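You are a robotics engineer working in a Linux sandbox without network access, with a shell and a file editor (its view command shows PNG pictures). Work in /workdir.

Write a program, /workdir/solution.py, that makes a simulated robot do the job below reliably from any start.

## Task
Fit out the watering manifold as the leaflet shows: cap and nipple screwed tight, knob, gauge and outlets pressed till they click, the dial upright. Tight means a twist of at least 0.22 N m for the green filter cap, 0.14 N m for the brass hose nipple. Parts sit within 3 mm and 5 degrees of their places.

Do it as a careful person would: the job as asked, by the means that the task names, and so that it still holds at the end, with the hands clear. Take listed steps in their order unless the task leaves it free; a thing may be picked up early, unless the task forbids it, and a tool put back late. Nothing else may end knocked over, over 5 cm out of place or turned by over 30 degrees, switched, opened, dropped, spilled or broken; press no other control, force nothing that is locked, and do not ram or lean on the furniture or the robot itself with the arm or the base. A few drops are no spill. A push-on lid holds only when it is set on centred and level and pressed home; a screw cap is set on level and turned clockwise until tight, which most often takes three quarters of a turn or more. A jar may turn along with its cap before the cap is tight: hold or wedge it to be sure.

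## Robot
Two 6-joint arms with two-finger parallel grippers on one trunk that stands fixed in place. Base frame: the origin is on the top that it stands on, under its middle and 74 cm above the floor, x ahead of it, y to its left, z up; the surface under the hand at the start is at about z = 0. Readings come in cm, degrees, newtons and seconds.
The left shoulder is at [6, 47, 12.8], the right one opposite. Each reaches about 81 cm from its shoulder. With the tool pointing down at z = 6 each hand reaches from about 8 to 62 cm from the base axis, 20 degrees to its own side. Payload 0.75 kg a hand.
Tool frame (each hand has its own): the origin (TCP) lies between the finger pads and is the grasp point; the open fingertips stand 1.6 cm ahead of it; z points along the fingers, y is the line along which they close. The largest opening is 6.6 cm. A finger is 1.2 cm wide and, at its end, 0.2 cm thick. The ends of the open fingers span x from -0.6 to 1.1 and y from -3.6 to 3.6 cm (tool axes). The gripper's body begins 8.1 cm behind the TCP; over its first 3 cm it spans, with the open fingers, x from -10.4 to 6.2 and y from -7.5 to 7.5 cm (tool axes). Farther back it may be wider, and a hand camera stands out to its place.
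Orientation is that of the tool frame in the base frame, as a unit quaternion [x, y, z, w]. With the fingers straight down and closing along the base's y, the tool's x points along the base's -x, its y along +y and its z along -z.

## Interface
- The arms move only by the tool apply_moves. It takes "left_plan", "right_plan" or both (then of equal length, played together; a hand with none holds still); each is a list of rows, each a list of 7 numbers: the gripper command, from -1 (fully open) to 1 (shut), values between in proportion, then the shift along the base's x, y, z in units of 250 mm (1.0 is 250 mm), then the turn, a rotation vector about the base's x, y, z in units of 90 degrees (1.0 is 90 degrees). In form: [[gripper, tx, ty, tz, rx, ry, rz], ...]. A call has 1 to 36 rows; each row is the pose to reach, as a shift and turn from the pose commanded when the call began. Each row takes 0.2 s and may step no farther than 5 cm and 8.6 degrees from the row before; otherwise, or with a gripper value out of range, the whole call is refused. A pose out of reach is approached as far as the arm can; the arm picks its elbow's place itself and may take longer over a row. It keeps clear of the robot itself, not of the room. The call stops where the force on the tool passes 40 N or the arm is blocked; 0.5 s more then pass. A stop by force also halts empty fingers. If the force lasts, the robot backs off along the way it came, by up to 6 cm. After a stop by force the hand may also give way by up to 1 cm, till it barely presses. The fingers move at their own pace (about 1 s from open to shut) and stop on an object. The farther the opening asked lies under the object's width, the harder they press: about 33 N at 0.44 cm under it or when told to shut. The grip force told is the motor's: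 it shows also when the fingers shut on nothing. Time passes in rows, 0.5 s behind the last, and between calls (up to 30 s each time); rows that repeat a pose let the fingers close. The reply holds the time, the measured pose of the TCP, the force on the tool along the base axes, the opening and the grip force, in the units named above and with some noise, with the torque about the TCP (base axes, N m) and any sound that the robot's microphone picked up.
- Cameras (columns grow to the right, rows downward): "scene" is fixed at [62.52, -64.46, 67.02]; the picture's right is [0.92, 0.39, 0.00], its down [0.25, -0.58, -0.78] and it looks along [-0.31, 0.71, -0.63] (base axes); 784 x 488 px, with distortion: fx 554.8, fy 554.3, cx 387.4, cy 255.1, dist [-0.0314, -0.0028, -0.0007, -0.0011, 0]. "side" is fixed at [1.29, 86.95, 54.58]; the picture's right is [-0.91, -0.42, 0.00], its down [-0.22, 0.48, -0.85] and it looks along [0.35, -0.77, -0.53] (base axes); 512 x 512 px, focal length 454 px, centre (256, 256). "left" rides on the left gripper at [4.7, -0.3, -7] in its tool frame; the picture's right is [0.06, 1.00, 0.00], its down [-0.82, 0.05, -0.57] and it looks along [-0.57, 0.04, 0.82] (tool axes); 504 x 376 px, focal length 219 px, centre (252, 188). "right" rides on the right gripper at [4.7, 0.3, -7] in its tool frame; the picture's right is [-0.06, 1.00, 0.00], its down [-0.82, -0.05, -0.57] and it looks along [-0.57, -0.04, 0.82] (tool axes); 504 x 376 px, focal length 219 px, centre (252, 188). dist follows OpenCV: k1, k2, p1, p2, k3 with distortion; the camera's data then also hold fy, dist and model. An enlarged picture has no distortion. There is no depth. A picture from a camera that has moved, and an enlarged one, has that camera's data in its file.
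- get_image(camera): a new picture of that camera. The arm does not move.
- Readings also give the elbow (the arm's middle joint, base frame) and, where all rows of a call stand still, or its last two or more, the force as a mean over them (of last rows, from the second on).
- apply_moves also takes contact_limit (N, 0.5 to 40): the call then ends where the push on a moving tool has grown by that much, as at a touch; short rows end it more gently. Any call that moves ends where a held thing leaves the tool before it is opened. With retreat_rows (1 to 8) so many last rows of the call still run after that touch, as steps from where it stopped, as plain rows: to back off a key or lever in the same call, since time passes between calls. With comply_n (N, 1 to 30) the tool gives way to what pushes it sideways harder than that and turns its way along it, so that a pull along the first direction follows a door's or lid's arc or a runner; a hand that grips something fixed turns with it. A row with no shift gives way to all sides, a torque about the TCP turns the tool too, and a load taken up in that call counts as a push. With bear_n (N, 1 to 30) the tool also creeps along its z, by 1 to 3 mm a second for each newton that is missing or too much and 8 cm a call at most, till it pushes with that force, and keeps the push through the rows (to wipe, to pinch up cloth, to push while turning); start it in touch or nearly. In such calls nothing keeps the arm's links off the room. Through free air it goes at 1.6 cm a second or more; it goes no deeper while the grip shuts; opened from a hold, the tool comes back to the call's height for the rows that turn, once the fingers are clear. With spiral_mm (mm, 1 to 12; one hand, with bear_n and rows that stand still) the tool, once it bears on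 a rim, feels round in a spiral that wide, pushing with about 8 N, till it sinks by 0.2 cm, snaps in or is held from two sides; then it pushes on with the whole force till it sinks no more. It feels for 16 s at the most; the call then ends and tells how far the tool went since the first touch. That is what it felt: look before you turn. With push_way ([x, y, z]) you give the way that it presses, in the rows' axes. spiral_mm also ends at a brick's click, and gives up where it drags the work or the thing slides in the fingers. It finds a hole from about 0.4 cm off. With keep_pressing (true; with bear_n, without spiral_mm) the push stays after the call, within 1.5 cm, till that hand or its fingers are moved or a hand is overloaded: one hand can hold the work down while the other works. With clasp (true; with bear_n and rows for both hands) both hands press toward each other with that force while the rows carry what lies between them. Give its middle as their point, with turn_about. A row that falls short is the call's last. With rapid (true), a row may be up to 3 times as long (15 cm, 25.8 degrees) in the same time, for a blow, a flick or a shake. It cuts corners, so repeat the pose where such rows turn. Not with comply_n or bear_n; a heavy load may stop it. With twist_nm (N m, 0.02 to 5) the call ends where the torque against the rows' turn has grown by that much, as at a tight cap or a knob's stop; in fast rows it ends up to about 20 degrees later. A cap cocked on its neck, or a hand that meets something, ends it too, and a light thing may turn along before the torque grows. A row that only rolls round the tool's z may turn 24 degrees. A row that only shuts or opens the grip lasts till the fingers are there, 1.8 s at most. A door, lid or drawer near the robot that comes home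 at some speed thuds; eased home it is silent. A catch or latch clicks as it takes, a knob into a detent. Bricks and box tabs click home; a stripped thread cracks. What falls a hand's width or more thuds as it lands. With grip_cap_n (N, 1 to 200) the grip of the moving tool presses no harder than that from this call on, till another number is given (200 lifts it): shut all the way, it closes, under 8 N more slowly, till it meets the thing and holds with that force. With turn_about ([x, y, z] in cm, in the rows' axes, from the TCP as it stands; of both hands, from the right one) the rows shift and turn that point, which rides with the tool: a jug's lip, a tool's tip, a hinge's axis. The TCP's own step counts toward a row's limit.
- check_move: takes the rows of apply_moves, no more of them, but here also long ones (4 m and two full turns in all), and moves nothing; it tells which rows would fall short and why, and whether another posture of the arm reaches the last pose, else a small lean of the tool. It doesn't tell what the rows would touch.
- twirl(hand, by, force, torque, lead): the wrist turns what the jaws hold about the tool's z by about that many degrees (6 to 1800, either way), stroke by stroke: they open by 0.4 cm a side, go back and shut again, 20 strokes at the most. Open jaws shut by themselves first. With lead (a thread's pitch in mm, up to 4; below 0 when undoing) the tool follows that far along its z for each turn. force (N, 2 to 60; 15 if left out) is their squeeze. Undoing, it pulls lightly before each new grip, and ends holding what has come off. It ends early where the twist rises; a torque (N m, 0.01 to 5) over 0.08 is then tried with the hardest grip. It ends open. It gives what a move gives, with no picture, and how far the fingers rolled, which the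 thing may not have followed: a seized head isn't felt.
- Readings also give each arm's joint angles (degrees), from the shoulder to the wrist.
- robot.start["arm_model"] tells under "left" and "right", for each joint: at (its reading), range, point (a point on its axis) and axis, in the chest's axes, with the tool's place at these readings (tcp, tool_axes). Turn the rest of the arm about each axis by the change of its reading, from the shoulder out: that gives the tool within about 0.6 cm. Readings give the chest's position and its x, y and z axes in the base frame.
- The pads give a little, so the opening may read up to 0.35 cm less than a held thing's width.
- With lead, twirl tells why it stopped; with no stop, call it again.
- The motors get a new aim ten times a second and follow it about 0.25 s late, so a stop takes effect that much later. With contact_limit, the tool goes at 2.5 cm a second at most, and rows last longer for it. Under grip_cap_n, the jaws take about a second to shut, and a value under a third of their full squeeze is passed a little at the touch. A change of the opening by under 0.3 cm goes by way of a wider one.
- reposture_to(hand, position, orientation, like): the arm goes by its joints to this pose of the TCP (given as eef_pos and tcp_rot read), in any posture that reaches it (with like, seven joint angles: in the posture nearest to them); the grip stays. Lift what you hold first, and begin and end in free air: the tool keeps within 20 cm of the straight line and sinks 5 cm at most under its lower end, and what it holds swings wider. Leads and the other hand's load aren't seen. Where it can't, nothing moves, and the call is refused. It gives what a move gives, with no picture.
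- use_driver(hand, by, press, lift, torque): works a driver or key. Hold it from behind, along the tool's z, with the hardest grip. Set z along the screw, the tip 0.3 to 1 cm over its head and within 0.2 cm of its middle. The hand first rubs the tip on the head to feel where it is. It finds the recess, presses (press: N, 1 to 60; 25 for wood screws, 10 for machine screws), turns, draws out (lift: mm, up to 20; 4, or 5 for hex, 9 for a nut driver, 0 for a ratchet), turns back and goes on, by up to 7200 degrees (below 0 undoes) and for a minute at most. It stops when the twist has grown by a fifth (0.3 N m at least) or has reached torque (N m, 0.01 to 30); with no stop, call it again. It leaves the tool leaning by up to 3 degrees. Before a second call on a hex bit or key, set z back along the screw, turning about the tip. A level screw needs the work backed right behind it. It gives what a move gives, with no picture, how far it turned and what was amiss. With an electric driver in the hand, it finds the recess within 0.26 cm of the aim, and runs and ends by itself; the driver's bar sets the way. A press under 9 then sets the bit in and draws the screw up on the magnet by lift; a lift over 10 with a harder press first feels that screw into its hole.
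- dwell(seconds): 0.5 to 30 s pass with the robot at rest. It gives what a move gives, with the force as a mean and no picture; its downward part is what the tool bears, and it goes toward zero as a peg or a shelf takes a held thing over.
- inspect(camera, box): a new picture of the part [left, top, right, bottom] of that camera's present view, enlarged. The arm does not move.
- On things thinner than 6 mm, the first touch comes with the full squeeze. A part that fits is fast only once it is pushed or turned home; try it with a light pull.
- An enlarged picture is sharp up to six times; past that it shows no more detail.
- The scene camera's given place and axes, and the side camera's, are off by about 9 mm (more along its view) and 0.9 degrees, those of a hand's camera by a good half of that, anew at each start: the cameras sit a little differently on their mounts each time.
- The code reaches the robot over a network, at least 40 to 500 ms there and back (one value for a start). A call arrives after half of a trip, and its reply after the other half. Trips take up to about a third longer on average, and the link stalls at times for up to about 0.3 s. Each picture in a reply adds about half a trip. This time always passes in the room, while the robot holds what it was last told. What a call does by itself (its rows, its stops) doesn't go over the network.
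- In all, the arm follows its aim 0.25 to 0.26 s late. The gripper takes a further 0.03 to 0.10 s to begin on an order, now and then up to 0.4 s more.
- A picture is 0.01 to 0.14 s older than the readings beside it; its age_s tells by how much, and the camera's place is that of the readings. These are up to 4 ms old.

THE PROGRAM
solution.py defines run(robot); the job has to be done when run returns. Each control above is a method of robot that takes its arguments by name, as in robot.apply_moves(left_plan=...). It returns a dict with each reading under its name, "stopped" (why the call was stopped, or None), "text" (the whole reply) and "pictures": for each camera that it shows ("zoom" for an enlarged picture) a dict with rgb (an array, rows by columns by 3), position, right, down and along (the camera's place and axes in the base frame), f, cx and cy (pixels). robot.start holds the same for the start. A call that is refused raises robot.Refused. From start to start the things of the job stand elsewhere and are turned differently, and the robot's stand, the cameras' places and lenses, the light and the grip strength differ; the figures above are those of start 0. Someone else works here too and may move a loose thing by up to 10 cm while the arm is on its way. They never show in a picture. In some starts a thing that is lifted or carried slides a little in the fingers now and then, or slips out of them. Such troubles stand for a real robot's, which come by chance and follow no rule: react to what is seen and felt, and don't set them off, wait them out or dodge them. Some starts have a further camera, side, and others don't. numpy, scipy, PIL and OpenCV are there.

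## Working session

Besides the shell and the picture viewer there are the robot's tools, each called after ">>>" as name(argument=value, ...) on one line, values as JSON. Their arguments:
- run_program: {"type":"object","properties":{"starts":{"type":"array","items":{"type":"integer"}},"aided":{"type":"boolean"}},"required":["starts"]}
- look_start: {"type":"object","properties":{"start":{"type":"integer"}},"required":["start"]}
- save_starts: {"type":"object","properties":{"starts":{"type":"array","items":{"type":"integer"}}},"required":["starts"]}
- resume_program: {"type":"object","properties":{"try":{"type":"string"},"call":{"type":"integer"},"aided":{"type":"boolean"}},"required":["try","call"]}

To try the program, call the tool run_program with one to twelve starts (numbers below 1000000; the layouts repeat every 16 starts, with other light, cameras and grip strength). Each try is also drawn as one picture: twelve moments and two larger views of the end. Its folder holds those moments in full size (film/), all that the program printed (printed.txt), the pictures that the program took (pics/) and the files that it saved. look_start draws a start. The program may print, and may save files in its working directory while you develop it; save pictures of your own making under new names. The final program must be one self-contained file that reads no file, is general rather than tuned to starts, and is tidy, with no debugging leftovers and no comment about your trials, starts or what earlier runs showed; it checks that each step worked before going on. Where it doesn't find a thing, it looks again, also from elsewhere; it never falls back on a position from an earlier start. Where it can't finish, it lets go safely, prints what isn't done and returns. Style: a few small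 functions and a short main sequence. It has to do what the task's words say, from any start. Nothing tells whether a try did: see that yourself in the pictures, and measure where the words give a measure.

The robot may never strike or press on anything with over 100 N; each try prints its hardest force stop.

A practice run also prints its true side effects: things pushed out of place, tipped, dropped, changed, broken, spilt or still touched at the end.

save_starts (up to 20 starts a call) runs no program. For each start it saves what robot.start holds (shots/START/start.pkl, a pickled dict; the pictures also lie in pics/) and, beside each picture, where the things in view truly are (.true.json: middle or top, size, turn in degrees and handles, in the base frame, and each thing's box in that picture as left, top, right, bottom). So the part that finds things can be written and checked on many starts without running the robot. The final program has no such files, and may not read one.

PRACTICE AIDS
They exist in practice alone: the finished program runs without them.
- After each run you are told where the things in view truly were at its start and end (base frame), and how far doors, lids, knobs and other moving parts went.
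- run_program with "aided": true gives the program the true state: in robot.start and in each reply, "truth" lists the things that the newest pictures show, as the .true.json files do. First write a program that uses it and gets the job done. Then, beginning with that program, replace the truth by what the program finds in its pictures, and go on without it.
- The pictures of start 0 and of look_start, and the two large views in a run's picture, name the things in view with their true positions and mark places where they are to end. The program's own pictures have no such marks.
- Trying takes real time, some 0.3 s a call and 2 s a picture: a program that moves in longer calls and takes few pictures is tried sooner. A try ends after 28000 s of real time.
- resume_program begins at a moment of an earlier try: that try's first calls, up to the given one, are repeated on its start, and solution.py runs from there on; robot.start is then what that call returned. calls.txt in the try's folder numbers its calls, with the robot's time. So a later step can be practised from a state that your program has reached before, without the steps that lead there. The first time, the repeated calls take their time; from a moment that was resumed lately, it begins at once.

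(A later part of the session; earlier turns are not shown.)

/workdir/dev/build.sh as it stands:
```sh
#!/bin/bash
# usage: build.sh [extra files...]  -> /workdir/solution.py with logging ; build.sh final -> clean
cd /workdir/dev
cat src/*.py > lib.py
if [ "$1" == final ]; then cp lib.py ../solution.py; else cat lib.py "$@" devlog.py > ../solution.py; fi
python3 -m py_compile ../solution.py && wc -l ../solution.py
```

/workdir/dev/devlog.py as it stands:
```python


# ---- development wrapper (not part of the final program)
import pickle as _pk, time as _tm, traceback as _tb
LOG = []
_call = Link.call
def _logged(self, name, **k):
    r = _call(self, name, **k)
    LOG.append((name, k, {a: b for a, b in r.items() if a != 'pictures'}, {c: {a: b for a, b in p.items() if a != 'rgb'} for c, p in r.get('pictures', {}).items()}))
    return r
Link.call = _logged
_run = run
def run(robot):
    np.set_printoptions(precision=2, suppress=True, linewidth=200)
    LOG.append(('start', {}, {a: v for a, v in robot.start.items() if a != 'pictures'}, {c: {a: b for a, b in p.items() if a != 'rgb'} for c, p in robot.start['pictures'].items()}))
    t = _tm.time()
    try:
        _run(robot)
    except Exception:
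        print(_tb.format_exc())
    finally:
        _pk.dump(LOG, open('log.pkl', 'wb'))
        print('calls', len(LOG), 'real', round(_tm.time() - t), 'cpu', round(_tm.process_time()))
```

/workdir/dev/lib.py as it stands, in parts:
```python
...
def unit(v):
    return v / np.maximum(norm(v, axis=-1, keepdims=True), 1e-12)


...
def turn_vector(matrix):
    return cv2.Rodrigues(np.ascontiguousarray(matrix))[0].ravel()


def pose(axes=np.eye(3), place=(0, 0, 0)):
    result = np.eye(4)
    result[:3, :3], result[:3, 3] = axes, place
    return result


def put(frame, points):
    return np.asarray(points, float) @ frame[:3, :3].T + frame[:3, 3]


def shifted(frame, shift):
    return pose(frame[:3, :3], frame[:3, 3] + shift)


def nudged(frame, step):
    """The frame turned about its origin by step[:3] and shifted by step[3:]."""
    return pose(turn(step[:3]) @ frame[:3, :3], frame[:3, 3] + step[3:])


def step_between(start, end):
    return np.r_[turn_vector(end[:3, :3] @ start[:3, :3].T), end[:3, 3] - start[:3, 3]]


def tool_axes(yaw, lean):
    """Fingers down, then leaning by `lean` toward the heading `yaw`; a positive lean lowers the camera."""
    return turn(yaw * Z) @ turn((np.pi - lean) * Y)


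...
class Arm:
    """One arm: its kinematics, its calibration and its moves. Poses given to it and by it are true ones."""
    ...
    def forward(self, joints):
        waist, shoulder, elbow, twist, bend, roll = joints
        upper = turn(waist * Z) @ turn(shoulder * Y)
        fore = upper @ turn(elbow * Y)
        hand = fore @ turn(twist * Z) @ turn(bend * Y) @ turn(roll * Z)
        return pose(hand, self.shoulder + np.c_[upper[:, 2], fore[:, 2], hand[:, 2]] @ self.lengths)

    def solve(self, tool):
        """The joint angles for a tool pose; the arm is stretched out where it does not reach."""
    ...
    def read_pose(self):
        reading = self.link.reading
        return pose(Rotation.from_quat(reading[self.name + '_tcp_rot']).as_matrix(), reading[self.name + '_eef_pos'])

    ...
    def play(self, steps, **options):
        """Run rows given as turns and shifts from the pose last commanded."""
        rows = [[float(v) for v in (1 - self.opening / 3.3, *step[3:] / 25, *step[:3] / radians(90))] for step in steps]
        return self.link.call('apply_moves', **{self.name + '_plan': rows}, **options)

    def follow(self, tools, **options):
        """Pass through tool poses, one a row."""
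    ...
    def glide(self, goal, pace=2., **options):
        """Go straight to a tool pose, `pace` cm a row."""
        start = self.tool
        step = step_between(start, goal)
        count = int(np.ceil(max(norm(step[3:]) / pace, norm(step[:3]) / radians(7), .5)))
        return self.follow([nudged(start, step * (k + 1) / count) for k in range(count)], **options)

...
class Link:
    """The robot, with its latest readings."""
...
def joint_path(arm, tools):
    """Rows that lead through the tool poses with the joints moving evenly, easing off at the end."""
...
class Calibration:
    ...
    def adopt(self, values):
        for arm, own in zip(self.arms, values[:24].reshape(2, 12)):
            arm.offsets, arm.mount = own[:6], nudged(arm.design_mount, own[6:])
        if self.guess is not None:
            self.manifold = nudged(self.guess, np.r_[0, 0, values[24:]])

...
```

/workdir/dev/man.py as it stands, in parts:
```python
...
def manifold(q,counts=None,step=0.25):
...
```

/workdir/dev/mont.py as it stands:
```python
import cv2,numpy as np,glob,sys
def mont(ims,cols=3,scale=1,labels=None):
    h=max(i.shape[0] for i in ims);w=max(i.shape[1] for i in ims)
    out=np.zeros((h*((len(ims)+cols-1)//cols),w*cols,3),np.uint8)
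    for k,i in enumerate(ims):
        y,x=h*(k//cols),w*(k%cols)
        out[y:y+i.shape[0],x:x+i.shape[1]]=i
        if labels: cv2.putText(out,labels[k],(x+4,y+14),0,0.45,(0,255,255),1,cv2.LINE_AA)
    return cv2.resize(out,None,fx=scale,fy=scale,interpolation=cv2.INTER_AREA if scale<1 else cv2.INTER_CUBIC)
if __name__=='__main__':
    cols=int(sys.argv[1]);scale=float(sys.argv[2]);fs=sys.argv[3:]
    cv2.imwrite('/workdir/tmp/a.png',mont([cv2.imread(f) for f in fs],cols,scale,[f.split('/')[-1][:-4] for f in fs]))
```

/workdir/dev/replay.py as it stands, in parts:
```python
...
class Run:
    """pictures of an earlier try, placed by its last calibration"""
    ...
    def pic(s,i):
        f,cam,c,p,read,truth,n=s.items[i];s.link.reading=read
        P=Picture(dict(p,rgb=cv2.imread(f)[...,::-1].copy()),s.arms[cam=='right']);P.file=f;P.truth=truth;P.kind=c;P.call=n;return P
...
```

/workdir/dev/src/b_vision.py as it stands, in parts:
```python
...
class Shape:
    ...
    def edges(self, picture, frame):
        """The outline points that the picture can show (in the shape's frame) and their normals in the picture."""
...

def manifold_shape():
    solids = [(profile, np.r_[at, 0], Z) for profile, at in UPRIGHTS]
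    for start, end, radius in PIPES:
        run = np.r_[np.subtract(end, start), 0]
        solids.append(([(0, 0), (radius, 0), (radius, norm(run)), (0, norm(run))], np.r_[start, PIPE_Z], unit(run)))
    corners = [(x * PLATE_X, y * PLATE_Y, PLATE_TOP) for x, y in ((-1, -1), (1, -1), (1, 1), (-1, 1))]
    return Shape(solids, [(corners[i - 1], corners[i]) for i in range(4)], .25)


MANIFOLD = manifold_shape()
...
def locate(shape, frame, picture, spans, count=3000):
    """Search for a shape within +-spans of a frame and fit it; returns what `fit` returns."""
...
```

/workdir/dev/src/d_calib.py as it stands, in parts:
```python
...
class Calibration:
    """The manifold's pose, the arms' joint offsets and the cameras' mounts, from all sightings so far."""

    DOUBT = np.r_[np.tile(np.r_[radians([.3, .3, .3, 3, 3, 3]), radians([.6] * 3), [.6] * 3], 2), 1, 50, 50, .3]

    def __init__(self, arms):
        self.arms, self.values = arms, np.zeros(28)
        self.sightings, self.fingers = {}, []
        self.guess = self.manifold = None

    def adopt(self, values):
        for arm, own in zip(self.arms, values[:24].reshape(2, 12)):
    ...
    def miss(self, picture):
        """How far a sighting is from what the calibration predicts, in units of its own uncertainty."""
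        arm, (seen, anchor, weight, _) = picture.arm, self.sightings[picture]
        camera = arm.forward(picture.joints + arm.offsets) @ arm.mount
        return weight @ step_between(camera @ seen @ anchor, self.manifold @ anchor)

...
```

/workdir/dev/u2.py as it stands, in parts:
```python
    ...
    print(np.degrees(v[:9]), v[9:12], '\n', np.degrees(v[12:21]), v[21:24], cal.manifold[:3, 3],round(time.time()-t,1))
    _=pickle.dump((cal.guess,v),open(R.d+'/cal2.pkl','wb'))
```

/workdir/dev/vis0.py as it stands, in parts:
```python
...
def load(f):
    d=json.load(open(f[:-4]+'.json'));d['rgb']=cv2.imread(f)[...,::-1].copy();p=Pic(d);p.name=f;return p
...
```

```bash
cd /workdir/dev; cat > u3.py <<'E'
from replay import *
import sys
for d in sys.argv[1:]:
    R=Run(d); cal=R.cal
    cal.guess,cal.values=pickle.load(open(R.d+'/cal2.pkl','rb'));cal.adopt(cal.values)
    T=[t for it in R.items for t in it[5] or [] if 'manifold' in t['name']]
    print(d,T[0]['centre'],T[0]['yaw'],cal.manifold[:3,3],np.degrees(turn_vector(cal.manifold[:3,:3])))
    for i,it in enumerate(R.items):
        if it[2]=='zoom': continue
        p=R.pic(i)
        if len(MANIFOLD.edges(p,cal.manifold)[0])<700: continue
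        W,sh,H=locate(MANIFOLD,cal.manifold,p,(.06,.06,.06,2,2,1.5),6000)
        cam=cal.manifold@inv(W)@p.camera
        q=p.arm.solve(cam@inv(p.arm.mount))
        rd=p.arm.link.reading
        print(it[1][0],it[6],round(sh,2),'q',np.degrees(p.joints).round(),'off',np.degrees(q-p.joints).round(1),'age',it[3].get('age_s'),'moved',np.degrees(p.joints-p.arm.solve(p.arm.read_pose())).round(1))
E
python3 u3.py 009_start3 009_start4; head -12 ../runs/009_start3/calls.txt | cut -c1-200
```

```text
009_start3 [58.0, -0.9, 13.3] -93.0 [30.66 -0.79  0.08] [0.   0.   0.27]
l 3 0.76 q [-54.  55.   0.   1. 124. -53.] off [ -0.3 -10.2  18.2   1.3  -8.4  -0.2] age 0.105 moved [ 0.   0.2  0.   0.1  1.7 -0. ]
l 5 0.75 q [-75.  43.  40.  18.  96. -74.] off [-0.4  0.2  0.3  1.7  2.7 -0. ] age 0.11 moved [-0.   0.1 -0.2  0.1  0.2 -0. ]
l 7 0.74 q [-67.  23.  76.   7.  59. -21.] off [-0.3  0.4  0.   1.8  2.8 -0. ] age 0.129 moved [-0.2 -0.1 -0.   0.1  0.1 -0.3]
l 9 0.73 q [-62.  52.  24.  -2. 105.  37.] off [-0.1  1.4 -2.   1.4  4.3  0.2] age 0.115 moved [-0.  -0.1  0.1 -0.2  0.  -0. ]
l 20 0.77 q [-49.   8.  73.  -1.  99. -44.] off [-0.4 -0.1  0.5  1.3  2.6 -0. ] age 0.104 moved [ 0.1  0.2 -0.4  0.   0.1  0. ]
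r 35 0.64 q [ 54.  50.   7.  -1. 123.  53.] off [ 0.8 -1.1  2.5 -0.9  0.2  3.5] age 0.124 moved [ 0.  -0.6  1.1  0.  -0.6  0. ]
r 37 0.6 q [ 72.  35.  54. -18.  85.  73.] off [ 0.9  0.3 -0.2 -1.1  1.5  3.5] age 0.13 moved [ 0.  -0.2  0.4 -0.  -0.3  0.1]
r 39 0.66 q [63. 17. 83. -3. 54. 16.] off [ 1.1  0.2 -0.2 -1.5  1.6  4.1] age 0.127 moved [-0.  -0.   0.1  0.2 -0.1 -0.2]
r 41 0.67 q [ 60.  43.  38.   2.  98. -42.] off [ 0.8  0.4 -0.6 -0.9  1.8  3.4] age 0.131 moved [-0.   0.2 -0.4  0.2  0.2 -0.1]
r 43 0.65 q [ 53.  44.  41.   2. 104.  10.] off [ 0.9  0.6 -1.  -1.   2.1  3.6] age 0.107 moved [-0.1  0.3 -0.1  0.1  0.2 -0. ]
r 45 0.63 q [ 62.  44.  40.  -7. 102. 128.] off [ 0.9 -0.2  0.5 -1.1  1.   3.5] age 0.101 moved [ 0.  -0.1  0.2 -0.  -0.1  0. ]
r 47 0.64 q [ 67.  -2.  82.  10. 101.  66.] off [ 1.1 -0.6  1.7 -1.4 -0.2  3.3] age 0.119 moved [ 0.  -0.1  0.2  0.1 -0.2 -0. ]
r 52 0.65 q [50.  8. 73.  1. 98. 47.] off [ 1.1  0.3 -0.1 -1.   1.4  3.8] age 0.102 moved [-0.1  0.1 -0.1  0.1 -0.1 -0.2]
009_start4 [64.4, -2.9, 13.3] -91.0 [36.02  4.37  0.02] [0.   0.   0.71]
l 3 0.72 q [-53.  52.   4.  -0. 123. -53.] off [-2.2 -6.  13.6  5.  -5.9 -8.9] age 0.028 moved [-0.1  0.4 -0.9  0.   0.4 -0. ]
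l 5 0.73 q [-70.  38.  49.  18.  89. -70.] off [-2.   1.2 -0.8  5.7  1.3 -7.6] age 0.013 moved [-0.   0.   0.1  0.1 -0.   0.1]
l 7 0.75 q [-60.  19.  81.   3.  56. -12.] off [-2.4  1.4 -0.9  6.6  1.6 -8.5] age 0.024 moved [-0.  -0.3  0.5  0.  -0.3  0. ]
l 9 0.69 q [-51.  45.  35.  -8.  99.  51.] off [-2.4  2.4 -3.4  6.   3.2 -8.3] age 0.026 moved [ 0.2 -0.5  0.9 -0.2 -0.2  0.2]
l 11 0.72 q [-44.  49.  33.  -6. 108.  -1.] off [-1.9  0.8 -0.6  5.1  1.4 -8. ] age 0.021 moved [ 0.  -0.2  0.3 -0.  -0.1  0.1]
l 15 0.67 q [-66.  -2.  82. -15. 102. -61.] off [-1.4  0.8 -0.   4.7  0.4 -7.2] age 0.018 moved [ 0.   0.  -0.1 -0.1  0.  -0. ]
l 20 0.75 q [-49.   7.  73.  -6.  98. -43.] off [-2.7  0.1  0.6  5.5  0.3 -8.5] age 0.024 moved [ 0.   0.  -0.  -0.1 -0.   0. ]
l 25 0.76 q [-37.  29.  46.  -6. 104. -30.] off [-2.3 -0.1  0.8  5.4  0.5 -8.1] age 0.034 moved [ 0.  -0.1  0.  -0.  -0.   0. ]
r 35 0.73 q [ 53.  52.   4.  -1. 125.  53.] off [ 2.  -1.4  3.4 -3.6 -2.1  0.9] age 0.018 moved [-0.   0.9 -1.7  0.   1.  -0.1]
r 37 0.75 q [ 70.  52.  25. -19.  99.  66.] off [ 1.8  1.2 -1.8 -3.7  0.7  0.2] age 0.016 moved [-0.  0. -0.  0. -0. -0.]
r 39 0.79 q [61. 37. 54. -2. 68. 13.] off [ 2.1  0.8 -1.  -4.1  0.3  0.8] age 0.033 moved [-0.1 -0.   0.1  0.1 -0.2 -0.1]
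r 41 0.7 q [ 57.  51.  24.   5. 108. -40.] off [ 2.2  1.  -1.7 -4.1  0.7  0.7] age 0.014 moved [-0.1  0.5 -0.9  0.1  0.4 -0.3]
r 43 0.74 q [ 51.  52.  26.   5. 113.  12.] off [ 1.8  1.  -1.4 -3.5  0.4  0.5] age 0.024 moved [-0.  -0.1  0.1  0.  -0.1 -0.1]
r 45 0.73 q [ 59.  54.  21.  -5. 113. 128.] off [ 1.8  0.3 -0.2 -3.6 -0.3  0.5] age 0.026 moved [ 0.   0.4 -0.8  0.1  0.5  0. ]
r 52 0.79 q [47.  8. 74.  4. 99. 48.] off [ 2.5  0.4  0.1 -4.1 -0.6  1.1] age 0.043 moved [ 0.   0.1 -0.1 -0.   0.  -0. ]
r 57 0.69 q [ 34.  29.  46.   4. 106.  36.] off [ 2.  -0.1  1.  -3.6 -1.2  0.7] age 0.041 moved [-0.   0.1 -0.2  0.   0.1 -0.2]
1 2.3 s apply_moves
2 5.7 s apply_moves
3 6.0 s get_image
4 10.8 s apply_moves
5 11.2 s get_image
6 15.5 s apply_moves
7 15.9 s get_image
8 20.0 s apply_moves
9 20.3 s get_image
10 24.8 s apply_moves
11 25.2 s get_image
12 30.2 s apply_moves
```

```bash
cd /workdir/dev; cat > u4.py <<'E'
from replay import *
import sys
d=sys.argv[1]; R=Run(d); lo,hi=int(sys.argv[2]),int(sys.argv[3])
prev=R.L[0][2]; cmd={}
for a in R.arms:
    R.link.reading=prev; cmd[a.name]=a.read_pose()
for n,(name,kw,rep,pics) in enumerate(R.L):
    if 'left_eef_pos' not in rep or n==0: continue
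    for a in R.arms:
        rows=kw.get(a.name+'_plan')
        if rows is None: continue
        R.link.reading=prev; q0=a.solve(a.read_pose()); c0=a.solve(cmd[a.name])
        r=np.array(rows[-1]); cmd[a.name]=nudged(cmd[a.name],np.r_[r[4:]*np.pi/2,r[1:4]*25])
        R.link.reading=rep; q1=a.solve(a.read_pose()); c1=a.solve(cmd[a.name])
        if 'is now the measured' in rep['text']: cmd[a.name]=a.read_pose()
        if lo<=n<hi: print(n,a.name[0],len(rows),'dcmd',np.degrees(c1-c0).round(2),'dq',np.degrees(q1-q0).round(2),'lag',np.degrees(c1-q1).round(2),'B' if 'bear_n' in kw else '')
    prev=rep
E
python3 u4.py 009_start4 64 125
```

```text
64 r 5 dcmd [  3.56 -23.93  23.79   0.11   1.08   3.35] dq [  3.42 -24.08  23.37   0.06   1.42   3.15] lag [ 0.82 -0.82  1.18 -0.56 -0.37  0.51] 
66 l 14 dcmd [-69.41  44.47 -12.33  -0.09 -31.1  -71.1 ] dq [-70.51  43.17 -10.34   1.18 -31.71 -71.93] lag [-0.1   0.81 -0.78 -0.31 -0.4  -0.12] 
68 l 3 dcmd [-0.94  2.51  4.44 -0.83 -8.09 -0.78] dq [-1.01  2.28  4.06 -0.49 -8.27 -1.4 ] lag [-0.03  1.04 -0.4  -0.65 -0.22  0.49] 
70 l 3 dcmd [-0.21  1.88  1.29 -0.35 -2.37  0.32] dq [-0.27  1.84  1.47 -0.53 -2.64  0.46] lag [ 0.04  1.08 -0.58 -0.46  0.05  0.36] 
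71 l 1 dcmd [ 0.15  0.13  0.13 -0.02 -0.25  0.19] dq [-0.03  0.11  0.19  0.01 -0.18  0.21] lag [ 0.22  1.1  -0.64 -0.5  -0.01  0.33] 
72 l 1 dcmd [ 0.32  0.13 -0.21 -0.    0.11  0.31] dq [ 0.34  0.13  0.03 -0.12  0.01  0.41] lag [ 0.2   1.09 -0.88 -0.38  0.09  0.24] 
73 l 1 dcmd [-0.13  0.2  -0.58  0.03  0.37 -0.18] dq [ 0.01  0.09  0.02  0.03 -0.   -0.  ] lag [ 0.06  1.19 -1.47 -0.38  0.46  0.06] 
74 l 1 dcmd [-0.25  0.03 -0.84  0.06  0.78 -0.35] dq [-0.08  0.11 -0.84  0.18  0.68 -0.46] lag [-0.11  1.11 -1.47 -0.5   0.56  0.17] 
75 l 1 dcmd [-0.25 -0.15  0.43 -0.01 -0.3  -0.22] dq [-0.32 -0.02 -0.05  0.01  0.05 -0.21] lag [-0.04  0.98 -0.99 -0.53  0.21  0.17] 
76 l 1 dcmd [ 0.2  -0.22  0.89 -0.05 -0.65  0.29] dq [-0.    0.05  0.41 -0.03 -0.46  0.05] lag [ 0.17  0.71 -0.51 -0.55  0.02  0.41] 
77 l 1 dcmd [ 0.34 -0.11 -0.01 -0.    0.14  0.33] dq [ 0.15  0.04 -0.05  0.03  0.14  0.24] lag [ 0.36  0.56 -0.47 -0.58  0.03  0.5 ] 
78 l 1 dcmd [0. 0. 0. 0. 0. 0.] dq [ 0.11 -0.1   0.53 -0.06 -0.54 -0.05] lag [ 0.25  0.66 -0.99 -0.52  0.57  0.55] 
79 l 2 dcmd [-0.   -3.54 -2.88  0.04  6.42 -0.08] dq [ 0.08 -2.5  -2.41  0.09  6.13 -0.19] lag [ 0.18 -0.38 -1.46 -0.58  0.86  0.66] 
80 l 8 dcmd [ 30.98   4.93 -17.65  -0.28  12.    27.5 ] dq [ 31.11   3.82 -18.15  -0.62  12.63  28.01] lag [ 0.05  0.72 -0.97 -0.24  0.23  0.15] 
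83 l 2 dcmd [ 0.07  1.3   1.38  0.2  -1.74  0.09] dq [ 0.04  1.1   0.81 -0.06 -1.57  0.11] lag [ 0.08  0.92 -0.39  0.02  0.05  0.13] 
84 l 2 dcmd [ 0.04  0.32  0.77  0.27 -0.5   0.02] dq [ 0.13  0.36  0.93 -0.06 -0.62  0.25] lag [-0.02  0.88 -0.55  0.35  0.17 -0.1 ] 
87 l 1 dcmd [-0.1  -0.07  0.12 -0.   -0.06 -0.1 ] dq [ 0.07  0.05  0.13 -0.01 -0.01  0.08] lag [-0.19  0.76 -0.56  0.36  0.13 -0.28] 
88 l 1 dcmd [-0.31  0.09 -0.15  0.    0.03 -0.31] dq [ 0.    0.01  0.01 -0.   -0.02  0.  ] lag [-0.5   0.85 -0.72  0.37  0.18 -0.59] 
89 l 1 dcmd [-0.31  0.1  -0.16  0.    0.03 -0.31] dq [-0.02 -0.01 -0.    0.   -0.   -0.25] lag [-0.78  0.95 -0.88  0.37  0.21 -0.66] 
90 l 1 dcmd [-0.28  0.09 -0.15  0.    0.03 -0.28] dq [-0.05 -0.06  0.08  0.09 -0.12 -0.19] lag [-1.01  1.1  -1.12  0.29  0.36 -0.75] 
91 l 1 dcmd [-0.25  0.08 -0.12  0.    0.02 -0.25] dq [-0.52  0.3  -0.13  0.16  0.11 -0.45] lag [-0.73  0.88 -1.11  0.13  0.28 -0.56] 
92 l 1 dcmd [ 0.28 -0.06 -0.33  0.01  0.42  0.23] dq [ 0.01  0.01 -0.01  0.   -0.01 -0.22] lag [-0.47  0.81 -1.44  0.14  0.7  -0.1 ] 
93 l 1 dcmd [ 0.52 -0.12 -0.57  0.01  0.74  0.45] dq [ 0.07 -0.   -0.68 -0.07  0.95  0.47] lag [-0.01  0.7  -1.33  0.22  0.49 -0.12] 
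94 l 8 dcmd [-0.    1.33  2.37 -0.   -3.7   0.03] dq [ 0.08  0.17  1.14 -0.01 -2.59  0.16] lag [-0.1   1.86 -0.09  0.23 -0.63 -0.26] 
95 l 1 dcmd [0. 0. 0. 0. 0. 0.] dq [-0.03  0.86  0.58  0.02 -0.87 -0.15] lag [-0.07  1.   -0.67  0.21  0.25 -0.11] 
96 l 3 dcmd [-0.   -2.53 -5.69  0.02  8.22 -0.05] dq [ 0.07 -0.65 -5.3   0.11  7.9  -0.19] lag [-0.14 -0.87 -1.05  0.11  0.57  0.03] 
98 l 6 dcmd [-12.54 -31.51  44.94   0.83 -15.98  -9.38] dq [-12.65 -32.37  43.53   1.09 -14.77  -9.79] lag [-0.03 -0.01  0.35 -0.15 -0.64  0.44] 
100 l 3 dcmd [-0.77  4.4   6.41 -0.6  -9.72 -0.25] dq [-0.67  2.82  6.82 -0.22 -9.79 -0.31] lag [-0.13  1.57 -0.06 -0.53 -0.57  0.5 ] 
102 l 4 dcmd [-0.2   5.4   1.53 -0.41 -5.68 -0.01] dq [-0.47  5.24  1.9  -0.1  -5.86 -0.53] lag [ 0.14  1.73 -0.43 -0.84 -0.38  1.02] 
103 l 1 dcmd [ 0.12  0.32 -0.06 -0.03 -0.26  0.16] dq [ 0.02  0.46 -0.   -0.05 -0.04  0.07] lag [ 0.25  1.6  -0.48 -0.82 -0.6   1.11] 
104 l 1 dcmd [ 0.23  0.29 -0.6   0.03  0.33  0.19] dq [ 0.03  0.31 -0.   -0.08 -0.14  0.21] lag [ 0.45  1.58 -1.08 -0.71 -0.13  1.09] 
105 l 1 dcmd [ 0.32 -0.47 -0.37 -0.14  0.26  0.25] dq [ 0.49  0.08 -0.62 -0.26  0.44  0.63] lag [ 0.27  1.02 -0.82 -0.59 -0.31  0.71] 
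106 l 1 dcmd [-0.17 -0.17  0.23 -0.   -0.07 -0.16] dq [-0.01 -0.   -0.02  0.    0.02 -0.13] lag [ 0.11  0.85 -0.57 -0.59 -0.4   0.67] 
107 l 1 dcmd [-0.33 -0.37  0.5  -0.   -0.15 -0.32] dq [-0.13 -0.02  0.2  -0.01 -0.2  -0.34] lag [-0.09  0.5  -0.27 -0.58 -0.35  0.7 ] 
108 l 1 dcmd [0. 0. 0. 0. 0. 0.] dq [-0.06 -0.09  0.22 -0.27 -0.01  0.24] lag [-0.03  0.58 -0.5  -0.31 -0.34  0.45] 
109 l 2 dcmd [ 0.   -4.89 -3.3   0.07  8.19 -0.11] dq [-0.13 -4.62 -2.97  0.36  7.95 -0.37] lag [ 0.1   0.31 -0.83 -0.6  -0.09  0.71] 
110 l 7 dcmd [ 13.37  26.19 -47.38   0.01  20.84  20.2 ] dq [ 13.41  25.78 -47.17  -0.61  20.44  20.49] lag [ 0.06  0.72 -1.03  0.02  0.31  0.42] 
113 l 2 dcmd [-0.03 -0.1   2.26  0.69 -2.51  0.18] dq [ 0.09  0.09  1.62  0.15 -2.24  0.95] lag [-0.06  0.53 -0.39  0.56  0.03 -0.35] 
114 l 1 dcmd [-0.12 -0.12  0.89  0.56 -0.68 -0.73] dq [ 0.    0.13  0.91  0.34 -0.76 -0.7 ] lag [-0.19  0.28 -0.41  0.77  0.11 -0.38] 
117 l 8 dcmd [0. 0. 0. 0. 0. 0.] dq [-0.13  0.3   1.72  0.15 -2.78 -0.07] lag [-0.06 -0.02 -2.13  0.62  2.89 -0.31] B
124 l 1 dcmd [0. 0. 0. 0. 0. 0.] dq [ 0.06  0.03 -0.04  0.16 -0.02 -0.08] lag [  1.37  -0.03   2.57   0.13  -1.7  -14.3 ] 
```

```bash
cd /workdir; sed -i 's/radians(\[.3, .3, .3, 3, 3, 3\])/radians([1.5, .7, .7, 4, 4, 4])/' dev/src/d_calib.py; cat > dev/x3.py <<'E'
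def say(*a):
    print(*a, file=open('say.txt', 'a'))

def run(robot):
    link = Link(robot); arms = [Arm(link, 'left'), Arm(link, 'right')]
    rnd = np.random.default_rng(0)
    tip = np.array([.4, 0, 3.])
    arms[1].follow(joint_path(arms[1], [arms[1].tool, pose(tool_axes(0, 0), (30, -50, 26))]))
    arm = arms[0]
    for place, yaw, lean in (((35, 25, 16), 0, 0), ((38, 5, 16), -1, .2), ((28, 40, 15), .5, 0), ((40, -4, 17), -.9, .35)):
        for mode in ('back', 'backslow', 'back2', 'wrist'):
            for rep in range(2):
                G = pose(tool_axes(yaw, lean), np.array(place) + rnd.normal(size=3) * .5)
                arm.follow(joint_path(arm, [arm.tool, shifted(G, 4 * Z + np.r_[rnd.normal(size=2) * 3, 0])]))
                radial = unit((G[:3, 3] - arm.shoulder) * [1, 1, 0])
                def back(k, corr):
                    sw = corr[:3] + k * radians(3) * radial
                    return np.r_[sw, corr[3:] + k * up * Z - np.cross(sw, G[:3, :3] @ tip)]
                up = 1.5 if mode == 'back2' else 2.5
                ramp = (.6, .25, .08, 0) if mode == 'backslow' else (.5, 0)
                out = []
                if mode != 'wrist':
                    arm.glide(nudged(G, back(1, np.zeros(6))))
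                    arm.play([back(k - 1, np.zeros(6)) for k in ramp])
                else:
                    arm.glide(G)
                for it in range(5):
                    T = arm.tool; miss = put(G, tip) - put(T, tip)
                    out.append('%5.1f%5.1f%5.1f' % (10 * miss @ radial, 10 * miss @ np.cross(Z, radial), 10 * miss[2]))
                    if it == 4: break
                    if mode != 'wrist':
                        corr = np.r_[step_between(T, G)[:3] * (it == 0), miss]
                        arm.play([back(k, corr) for k in (1, 1) + ramp])
                    else:
                        q = arm.solve(T)
                        J = np.array([(put(arm.forward(q + 1e-4 * e), tip) - put(arm.forward(q), tip)) / 1e-4 for e in np.eye(6)]).T
                        dq = np.zeros(6); use = [1, 3, 4]
                        dq[use] = np.linalg.solve(J[:, use], miss * [1, 1, abs(miss[2]) > .15])
                        arm.play([step_between(arm.forward(q), arm.forward(q + dq))])
                T = arm.tool
                arm.play([np.r_[0, 0, 0, 0, 0, -.3 * k] for k in (1, 2, 3)])
                m = put(arm.tool, tip) - put(T, tip)
                say('%-9s' % mode, ' |'.join(out), '  desc %5.1f%5.1f%5.1f' % (10 * m @ radial, 10 * m @ np.cross(Z, radial), 10 * m[2]))
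E
dev/build.sh x3.py
```

```text
817 ../solution.py
```

>>> run_program(starts=[4,3], aided=true)

```text
start 4: the program ran to its end; ended at 337 s after 249 calls; force stops 0; side effects: none; picture: runs/010_start4/film.png
truly, at the start (base frame, cm): yellow filter screen middle [60.7, 25.4, 2.9], turned 29.0 degrees; orange seal ring middle [12.9, 4.5, 0.3], turned 12.0 degrees; green filter cap middle [19.8, 19.8, 2.0], turned 113.0 degrees; brass hose nipple middle [18.2, 40.9, 2.1], turned 5.0 degrees; black tap knob middle [32.4, 12.1, 2.5], turned -33.0 degrees; pressure gauge middle [49.7, 4.0, 2.0], turned -41.0 degrees; white blanking plug middle [41.1, -39.7, 1.5], turned 123.0 degrees; white blanking plug middle [23.9, 4.3, 1.5], turned 65.0 degrees; red dripper middle [53.7, -34.4, 2.1], turned -22.0 degrees; red dripper middle [12.0, -28.2, 2.1], turned 166.0 degrees; red dripper middle [24.4, -1.5, 2.1], turned 25.0 degrees; blue mister middle [38.2, -28.2, 4.2], turned -116.0 degrees; blue mister middle [45.4, -25.4, 4.2], turned -116.0 degrees; blue mister middle [42.9, -30.5, 4.2], turned -116.0 degrees; outlet block middle [37.1, -24.5, 0.9], turned -116.0 degrees; fitting block middle [41.5, 34.5, 0.9], turned -90.0 degrees
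truly, at the end (base frame, cm): yellow filter screen middle [60.7, 25.4, 2.9], turned 29.0 degrees; orange seal ring middle [12.9, 4.5, 0.3], turned 12.0 degrees; green filter cap middle [19.8, 19.8, 2.0], turned 113.0 degrees; brass hose nipple middle [18.2, 40.9, 2.1], turned 5.0 degrees; black tap knob middle [32.4, 12.1, 2.5], turned -33.0 degrees; pressure gauge middle [49.7, 4.0, 2.0], turned -41.0 degrees; white blanking plug middle [41.1, -39.7, 1.5], turned 123.0 degrees; white blanking plug middle [23.9, 4.3, 1.5], turned 65.0 degrees; red dripper middle [53.7, -34.4, 2.1], turned -22.0 degrees; red dripper middle [12.0, -28.2, 2.1], turned 166.0 degrees; red dripper middle [24.4, -1.5, 2.1], turned 25.0 degrees; blue mister middle [38.2, -28.2, 4.2], turned -116.0 degrees; blue mister middle [45.4, -25.4, 4.2], turned -116.0 degrees; blue mister middle [42.9, -30.5, 4.2], turned -116.0 degrees; manifold leaflet middle [64.4, -2.9, 13.3], turned -91.0 degrees; outlet block middle [37.1, -24.5, 0.9], turned -116.0 degrees
calls 250 real 318 cpu 2

start 3: the program ran to its end; ended at 393 s after 249 calls; force stops 0; side effects: none; picture: runs/010_start3/film.png
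truly, at the start (base frame, cm): yellow filter screen middle [20.6, -5.7, 2.9], turned 82.0 degrees; orange seal ring middle [22.5, 35.8, 0.3], turned -98.0 degrees; green filter cap middle [13.3, 21.9, 2.0], turned -56.0 degrees; brass hose nipple middle [44.0, -6.8, 2.1], turned 97.0 degrees; black tap knob middle [35.1, 1.2, 2.5], turned 22.0 degrees; pressure gauge middle [51.3, 43.9, 2.0], turned 161.0 degrees; white blanking plug middle [21.6, -1.6, 1.5], turned -23.0 degrees; white blanking plug middle [16.9, -32.2, 1.5], turned 11.0 degrees; red dripper middle [30.5, -23.6, 2.1], turned -61.0 degrees; red dripper middle [12.3, -23.7, 2.1], turned -147.0 degrees; red dripper middle [13.1, 0.0, 2.1], turned -132.0 degrees; blue mister middle [42.3, -36.8, 4.2], turned -69.0 degrees; blue mister middle [45.2, -29.7, 4.2], turned -69.0 degrees; blue mister middle [47.2, -35.0, 4.2], turned -69.0 degrees; outlet block middle [38.9, -35.1, 0.9], turned -69.0 degrees; fitting block middle [36.5, 29.5, 0.9], turned -90.0 degrees
truly, at the end (base frame, cm): yellow filter screen middle [20.6, -5.7, 2.9], turned 82.0 degrees; orange seal ring middle [22.5, 35.8, 0.3], turned -98.0 degrees; green filter cap middle [13.3, 21.9, 2.0], turned -56.0 degrees; brass hose nipple middle [44.0, -6.8, 2.1], turned 97.0 degrees; black tap knob middle [35.1, 1.2, 2.5], turned 22.0 degrees; pressure gauge middle [51.3, 43.9, 2.0], turned 161.0 degrees; white blanking plug middle [21.6, -1.6, 1.5], turned -23.0 degrees; white blanking plug middle [16.9, -32.2, 1.5], turned 11.0 degrees; red dripper middle [30.5, -23.6, 2.1], turned -61.0 degrees; red dripper middle [12.3, -23.7, 2.1], turned -147.0 degrees; red dripper middle [13.1, 0.0, 2.1], turned -132.0 degrees; blue mister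 middle [42.3, -36.8, 4.2], turned -69.0 degrees; blue mister middle [45.2, -29.7, 4.2], turned -69.0 degrees; blue mister middle [47.2, -35.0, 4.2], turned -69.0 degrees; manifold leaflet middle [58.0, -0.9, 13.3], turned -93.0 degrees; dark slat middle [28.0, -55.5, 0.8], turned -92.0 degrees
calls 250 real 355 cpu 2
```

```bash
cd /workdir; cat runs/010_start4/say.txt; echo; cat runs/010_start3/say.txt
```

```text
back        0.0 -0.9 -5.1 |  1.5  0.6 -3.0 | -0.7 -0.5 -0.8 |  0.2  0.7  0.7 |  0.1 -0.5  0.7   desc   0.0 -0.4 -7.7
back       -2.1  1.4 -0.2 |  0.8 -0.5 -1.9 | -0.8  0.2 -0.8 |  0.3  0.5  0.7 |  0.1  0.1 -1.4   desc   0.5  0.2 -8.2
backslow   -1.4  2.4 -1.0 |  0.3  0.1 -3.4 | -0.3  0.3 -0.5 | -0.4 -0.1  1.1 |  0.4 -0.8 -0.1   desc  -0.2 -0.2 -7.9
backslow   -1.1 -0.6-12.0 | -0.4 -0.5  0.1 |  0.5  0.7  1.2 | -0.1 -0.4  0.1 | -0.5  0.4 -0.6   desc  -0.3  0.5 -8.1
back2      -1.2 -0.8-10.3 |  0.2 -0.0 -1.3 | -0.2 -0.1  0.7 |  0.0  0.2  0.2 | -0.7 -0.3 -0.0   desc   0.1 -0.3 -8.8
back2      -1.4  1.7-10.5 | -0.3 -0.4 -0.6 | -0.1  0.3  0.1 |  0.1 -0.4 -0.2 | -0.6  1.2 -0.0   desc  -1.1  0.5 -8.6
wrist      -1.3 -1.6 -3.1 | -0.7 -1.2 -2.4 | -0.0 -0.6 -2.1 |  2.0  1.0 -1.8 | -0.3  0.8 -0.0   desc   0.6 -0.1 -7.9
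wrist      -1.1 -1.6 -8.9 | -0.9 -0.7 -3.3 | -0.2  0.3  1.1 | -0.0  0.2  1.3 |  0.1  0.3  1.4   desc  -0.9 -0.2 -8.3
back       -1.3  1.6  8.5 | -0.9  0.9  2.5 |  0.6 -0.4 -0.1 | -0.5 -0.7 -2.9 | -0.7  0.3 -1.9   desc  -1.4 -0.4-11.6
back       -0.8 -1.5  7.7 | -0.5  1.3  2.7 |  0.9 -0.4 -1.0 |  0.2  0.3 -1.2 | -0.2  0.8 -0.5   desc  -0.2  0.2 -8.3
backslow   -0.9  2.5  7.7 | -0.1 -0.4 -0.1 |  0.3 -0.2 -2.4 | -0.4  0.2 -0.7 |  0.3 -0.1  1.4   desc  -0.4  0.0 -8.0
backslow   -0.4  2.6 -6.0 |  0.5 -0.3 -2.5 |  0.4  0.1 -1.8 | -0.4 -0.0 -1.7 | -0.4  0.2 -0.7   desc  -0.3  0.3 -9.1
back2      -0.2  1.0-14.9 |  0.7 -0.2  2.1 | -0.1 -0.5 -2.6 | -0.0  1.0 -0.5 |  0.0 -0.7  0.3   desc  -0.2  0.2 -9.3
back2       1.1  0.8 12.0 | -0.6 -0.3 -0.8 |  0.4  0.2  1.6 |  0.2 -0.8 -0.9 | -0.1  1.6 -2.6   desc  -0.2  0.3 -9.1
wrist       6.8 -1.2 -8.2 | -1.2 -1.1 -0.2 | -1.2  0.6  0.6 |  0.4  0.8  1.0 |  0.1  0.8  1.2   desc   1.0  0.2 -5.6
wrist       5.8 -0.9 -6.6 | -1.3 -1.0 -2.7 | -1.3  0.5  0.5 |  0.3  0.6  1.5 |  0.3  0.6  1.5   desc   0.8  0.1 -5.3
back        2.9 -0.2 -3.0 | -0.5 -0.0 -0.2 |  0.3 -0.7  0.0 | -0.1  1.4 -0.4 | -0.9 -0.6  0.5   desc  -0.9  0.1 -9.0
back       -1.4 -0.7 -5.8 | -0.5 -0.5 -0.7 |  1.2  0.5  0.8 | -0.3 -0.2 -0.2 | -0.4 -0.0  0.3   desc  -0.1 -0.0 -8.2
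backslow   -1.6 -0.2 -7.2 | -0.3  0.2  0.1 |  0.1 -0.1  0.4 | -0.3 -0.0 -0.2 |  0.9 -0.5  0.0   desc   0.2  0.1 -9.0
backslow   -2.0  1.7 -5.9 |  0.3 -0.4  0.5 | -0.3 -0.2 -0.8 | -0.7  0.2  0.4 |  0.3 -0.4 -0.0   desc   0.2  0.2 -8.6
back2      -0.6 -0.9 -6.2 | -0.1 -0.2 -0.1 | -0.8  0.5  0.2 |  0.9 -0.3  0.9 | -0.1  0.3 -1.0   desc   1.0 -0.1 -8.9
back2       2.2  2.0 -0.8 |  0.3  0.2 -0.3 | -0.5 -0.3 -0.7 |  0.4 -0.1  1.1 |  0.0  0.2 -1.1   desc   0.1 -0.1 -9.4
wrist      -0.9 -1.0 -8.1 | -0.9 -0.9  0.3 | -0.3  0.6  1.7 |  0.7  0.4  1.5 |  0.5  0.3  0.7   desc   0.2  0.2 -6.7
wrist      -1.6 -1.7 -1.0 | -0.9 -0.8 -0.4 | -0.2 -0.7 -0.4 |  0.9  0.3 -0.3 |  0.8  0.6 -0.4   desc   1.0 -0.0 -5.7
back       -1.5  1.0 15.6 | -0.4 -0.3 -0.0 |  0.5  0.6 -0.6 |  0.4  0.3  0.9 | -1.2 -0.6 -0.9   desc  -0.7 -0.4-10.2
back        1.2  1.2  9.0 | -0.6 -0.2 -0.1 | -0.1 -0.2  0.1 | -1.2  0.0 -7.0 |  0.7 -0.4  1.1   desc  -1.4 -0.6-12.0
backslow    0.1  3.6 12.9 | -0.2 -1.2  1.7 | -0.1  0.0 -0.3 |  0.2  0.3  1.1 | -0.1 -0.4 -0.4   desc   0.7 -0.2 -9.2
backslow    2.2  2.6  5.3 | -0.3  0.2  0.7 |  0.2 -0.3 -0.1 | -0.3 -0.4 -1.3 | -0.6  0.2  0.6   desc  -0.1  0.2 -9.6
back2      -1.3 -2.3  9.8 |  0.2  1.8 -1.2 | -0.4 -0.3  1.9 |  0.2 -0.6  0.2 | -0.5 -0.1 -0.2   desc  -0.8 -0.6 -8.5
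back2       3.5  2.5  3.4 | -1.1 -1.1 -1.3 | -0.5  0.5 -2.7 |  1.8  0.1  1.2 | -1.4 -0.3 -1.1   desc  -1.8 -0.4-12.4
wrist       1.6  1.5  4.3 |  0.1  1.3 -0.1 |  0.2  0.6 -0.1 |  1.1 -1.6 -0.7 | -1.3 -1.1 -2.0   desc  -0.1 -1.0-10.6
wrist      -3.0  1.1  9.8 | -0.1  1.4  2.2 |  1.4  1.1  1.2 | -0.0 -1.2 -0.1 | -0.3 -0.6 -0.3   desc  -1.0 -0.3 -9.4

back        0.8  0.7  0.9 | -0.5  0.3  1.4 |  0.1 -0.5  0.6 |  0.2 -0.1 -1.9 | -0.2  0.5 -0.9   desc  -0.4 -0.7 -8.0
back       -2.4  1.9 -3.3 | -0.2  0.1  1.1 | -0.1 -0.9 -1.2 |  0.8  0.3  0.3 | -0.7  0.1 -0.3   desc   0.3  0.1 -7.3
backslow   -2.5  2.2 -3.1 | -0.4 -0.5 -1.0 |  0.1  0.6  0.3 |  0.3  0.4 -0.3 | -0.6 -1.1 -0.3   desc  -0.4  0.0 -7.9
backslow   -2.4 -1.3-11.3 |  0.2  1.4  0.1 |  0.4 -0.6  0.6 | -0.7  0.1 -0.5 |  0.3 -0.4  0.6   desc  -0.4  0.2 -8.0
back2      -2.4 -0.5-11.7 | -0.4  0.5 -0.1 |  0.7 -0.3  0.5 | -0.4 -0.8  0.5 |  0.3  0.5  0.1   desc   0.9 -0.4 -7.9
back2      -2.4  1.1-11.5 | -0.1  0.2 -0.5 |  0.4 -0.5  0.9 | -0.6  1.2 -0.4 | -0.2 -0.6  1.4   desc  -0.6 -0.0 -7.6
wrist      -1.3 -3.0 -2.4 | -0.3 -0.7 -1.0 |  1.1  0.9 -0.9 |  0.7  1.0 -1.0 | -0.6  0.1 -1.0   desc   1.3 -0.0 -5.3
wrist      -0.1 -3.2-10.5 | -0.2  0.1 -2.3 | -0.0  0.2  1.1 |  0.1  0.2  1.3 |  0.1  0.3  1.5   desc   0.6  0.1 -7.6
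back       -1.6  1.8  8.6 | -0.8 -0.6 -0.8 |  0.8  0.6  0.2 | -0.6 -0.3 -3.1 |  0.3 -0.4 -0.3   desc  -1.3 -0.3 -9.9
back       -1.7 -1.4 10.3 | -0.4 -0.6 -2.2 |  0.3  0.2  2.0 |  0.4 -0.4 -0.2 | -0.9  1.0 -5.3   desc  -0.2 -0.2 -9.2
backslow   -1.6  2.5  4.2 | -0.6 -0.5  1.4 |  0.1  0.3  2.2 |  0.5  0.1 -3.3 |  0.3 -0.7 -0.3   desc   0.6  0.1 -7.5
backslow    0.1  1.2 -4.3 | -0.2 -0.0 -3.9 |  0.5  0.8  0.8 | -0.4 -1.0 -4.4 |  0.4  0.4  3.9   desc  -0.0 -0.1 -7.0
back2       0.1  0.4-16.8 | -0.1  1.3 -2.4 | -0.3 -0.2  1.4 |  0.3 -0.6  0.6 |  0.2  1.2  0.9   desc   0.1  0.1 -8.3
back2      -0.3  1.3 11.2 | -1.3 -0.4 -2.2 |  1.5  0.2  1.1 | -0.1  0.0 -3.6 | -0.0 -0.2  1.0   desc   0.1 -0.1 -7.8
wrist       5.8 -1.6 -6.6 | -1.0 -1.3 -2.2 | -0.7  0.4  2.2 | -0.1  0.5  2.2 | -0.0 -0.6  2.0   desc   1.7 -0.2 -4.8
wrist       7.5 -0.9 -7.1 | -1.7 -0.2 -1.2 | -2.0 -0.2 -1.1 | -0.7 -0.2 -0.5 |  1.3 -0.2 -0.1   desc   1.2  0.1 -5.8
back        1.9 -1.1 -2.6 |  0.2  0.2  0.4 | -0.0  0.4  0.6 |  0.5 -0.2 -0.9 | -0.5 -0.9  0.1   desc  -0.5 -0.1 -9.0
back       -1.6  0.3 -6.8 |  0.0  0.2 -0.7 |  0.2  0.2  0.4 |  0.0 -1.2  0.1 |  0.1  0.0  0.2   desc  -0.5  0.1 -9.0
backslow   -2.6 -0.6 -5.9 |  0.3 -0.1 -0.5 | -0.1  1.4 -0.8 |  0.0 -0.1  0.3 | -0.4  0.1 -0.2   desc  -0.1  0.5 -9.1
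backslow   -2.6  2.4 -6.1 |  0.7 -0.4 -0.6 | -0.7  0.2 -0.6 |  0.6  0.0  0.5 | -0.1  0.0  0.2   desc   0.4  0.2 -8.9
back2      -2.0 -0.4 -7.4 |  0.1 -0.5  0.4 | -0.4  0.9 -0.4 |  0.4 -1.1 -0.0 | -0.0  0.6 -0.0   desc   0.5  0.2 -9.2
back2       1.3 -0.5 -2.2 | -0.0  0.2 -0.4 | -0.4 -0.0  0.6 |  0.4  1.1  0.5 | -0.1 -0.7  0.1   desc   0.3 -0.3 -8.4
wrist      -1.9 -0.5 -8.3 | -0.4 -0.4  1.4 | -0.4 -0.4  1.6 |  0.6  0.3  1.6 |  0.6  0.7  1.6   desc   0.3  0.0 -6.3
wrist      -1.8 -1.6 -3.5 | -0.8  0.2 -2.6 |  0.6  0.3 -0.5 |  0.8  0.5  0.1 |  0.8  0.1  1.2   desc   0.7  0.4 -7.6
back       -1.9  1.5 13.8 | -1.1  0.2 -0.2 |  1.1  0.3 -0.8 | -0.3 -0.1  1.5 |  0.2 -0.3 -0.6   desc  -0.1 -0.4-10.1
back       -2.5  0.1 10.6 | -0.5  0.4 -0.1 | -1.3 -0.3 -4.2 |  0.5  0.1  0.9 | -0.0 -0.2 -0.5   desc  -1.7 -0.2-11.4
backslow    1.4  2.0 16.9 | -1.2 -0.0  0.1 |  0.4 -0.5  1.1 | -0.6  0.1  0.4 |  0.6  0.9 -0.5   desc  -0.1  0.2 -7.9
backslow    1.7  2.3  6.0 |  0.4 -0.7 -0.2 | -0.3  1.0  0.3 |  0.0 -0.4 -1.4 |  0.4 -0.6  0.7   desc  -0.1 -0.0 -9.1
back2      -0.8 -1.7 14.3 | -0.6  0.6  0.3 |  0.1  0.8  0.5 |  0.0 -0.4 -0.9 |  0.0  0.4 -0.4   desc   0.2  0.0 -7.9
back2       3.2  1.8  1.1 | -0.4 -0.4  0.2 | -0.1  0.1 -2.4 |  0.9 -0.1  5.1 | -1.3  0.1 -2.8   desc  -0.5 -0.6-11.7
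wrist       2.2  2.1 -2.6 |  0.7  1.3 -2.8 | -0.6 -0.1 -3.5 |  0.4 -1.5 -2.5 | -0.1 -1.5 -1.8   desc  -0.3 -0.2-16.3
wrist      -0.3 -2.8 10.9 |  1.4 -0.5  2.6 |  0.9  1.3  2.0 |  0.4  0.6  0.8 | -0.6 -0.6 -2.4   desc   0.8 -0.2-10.4
```

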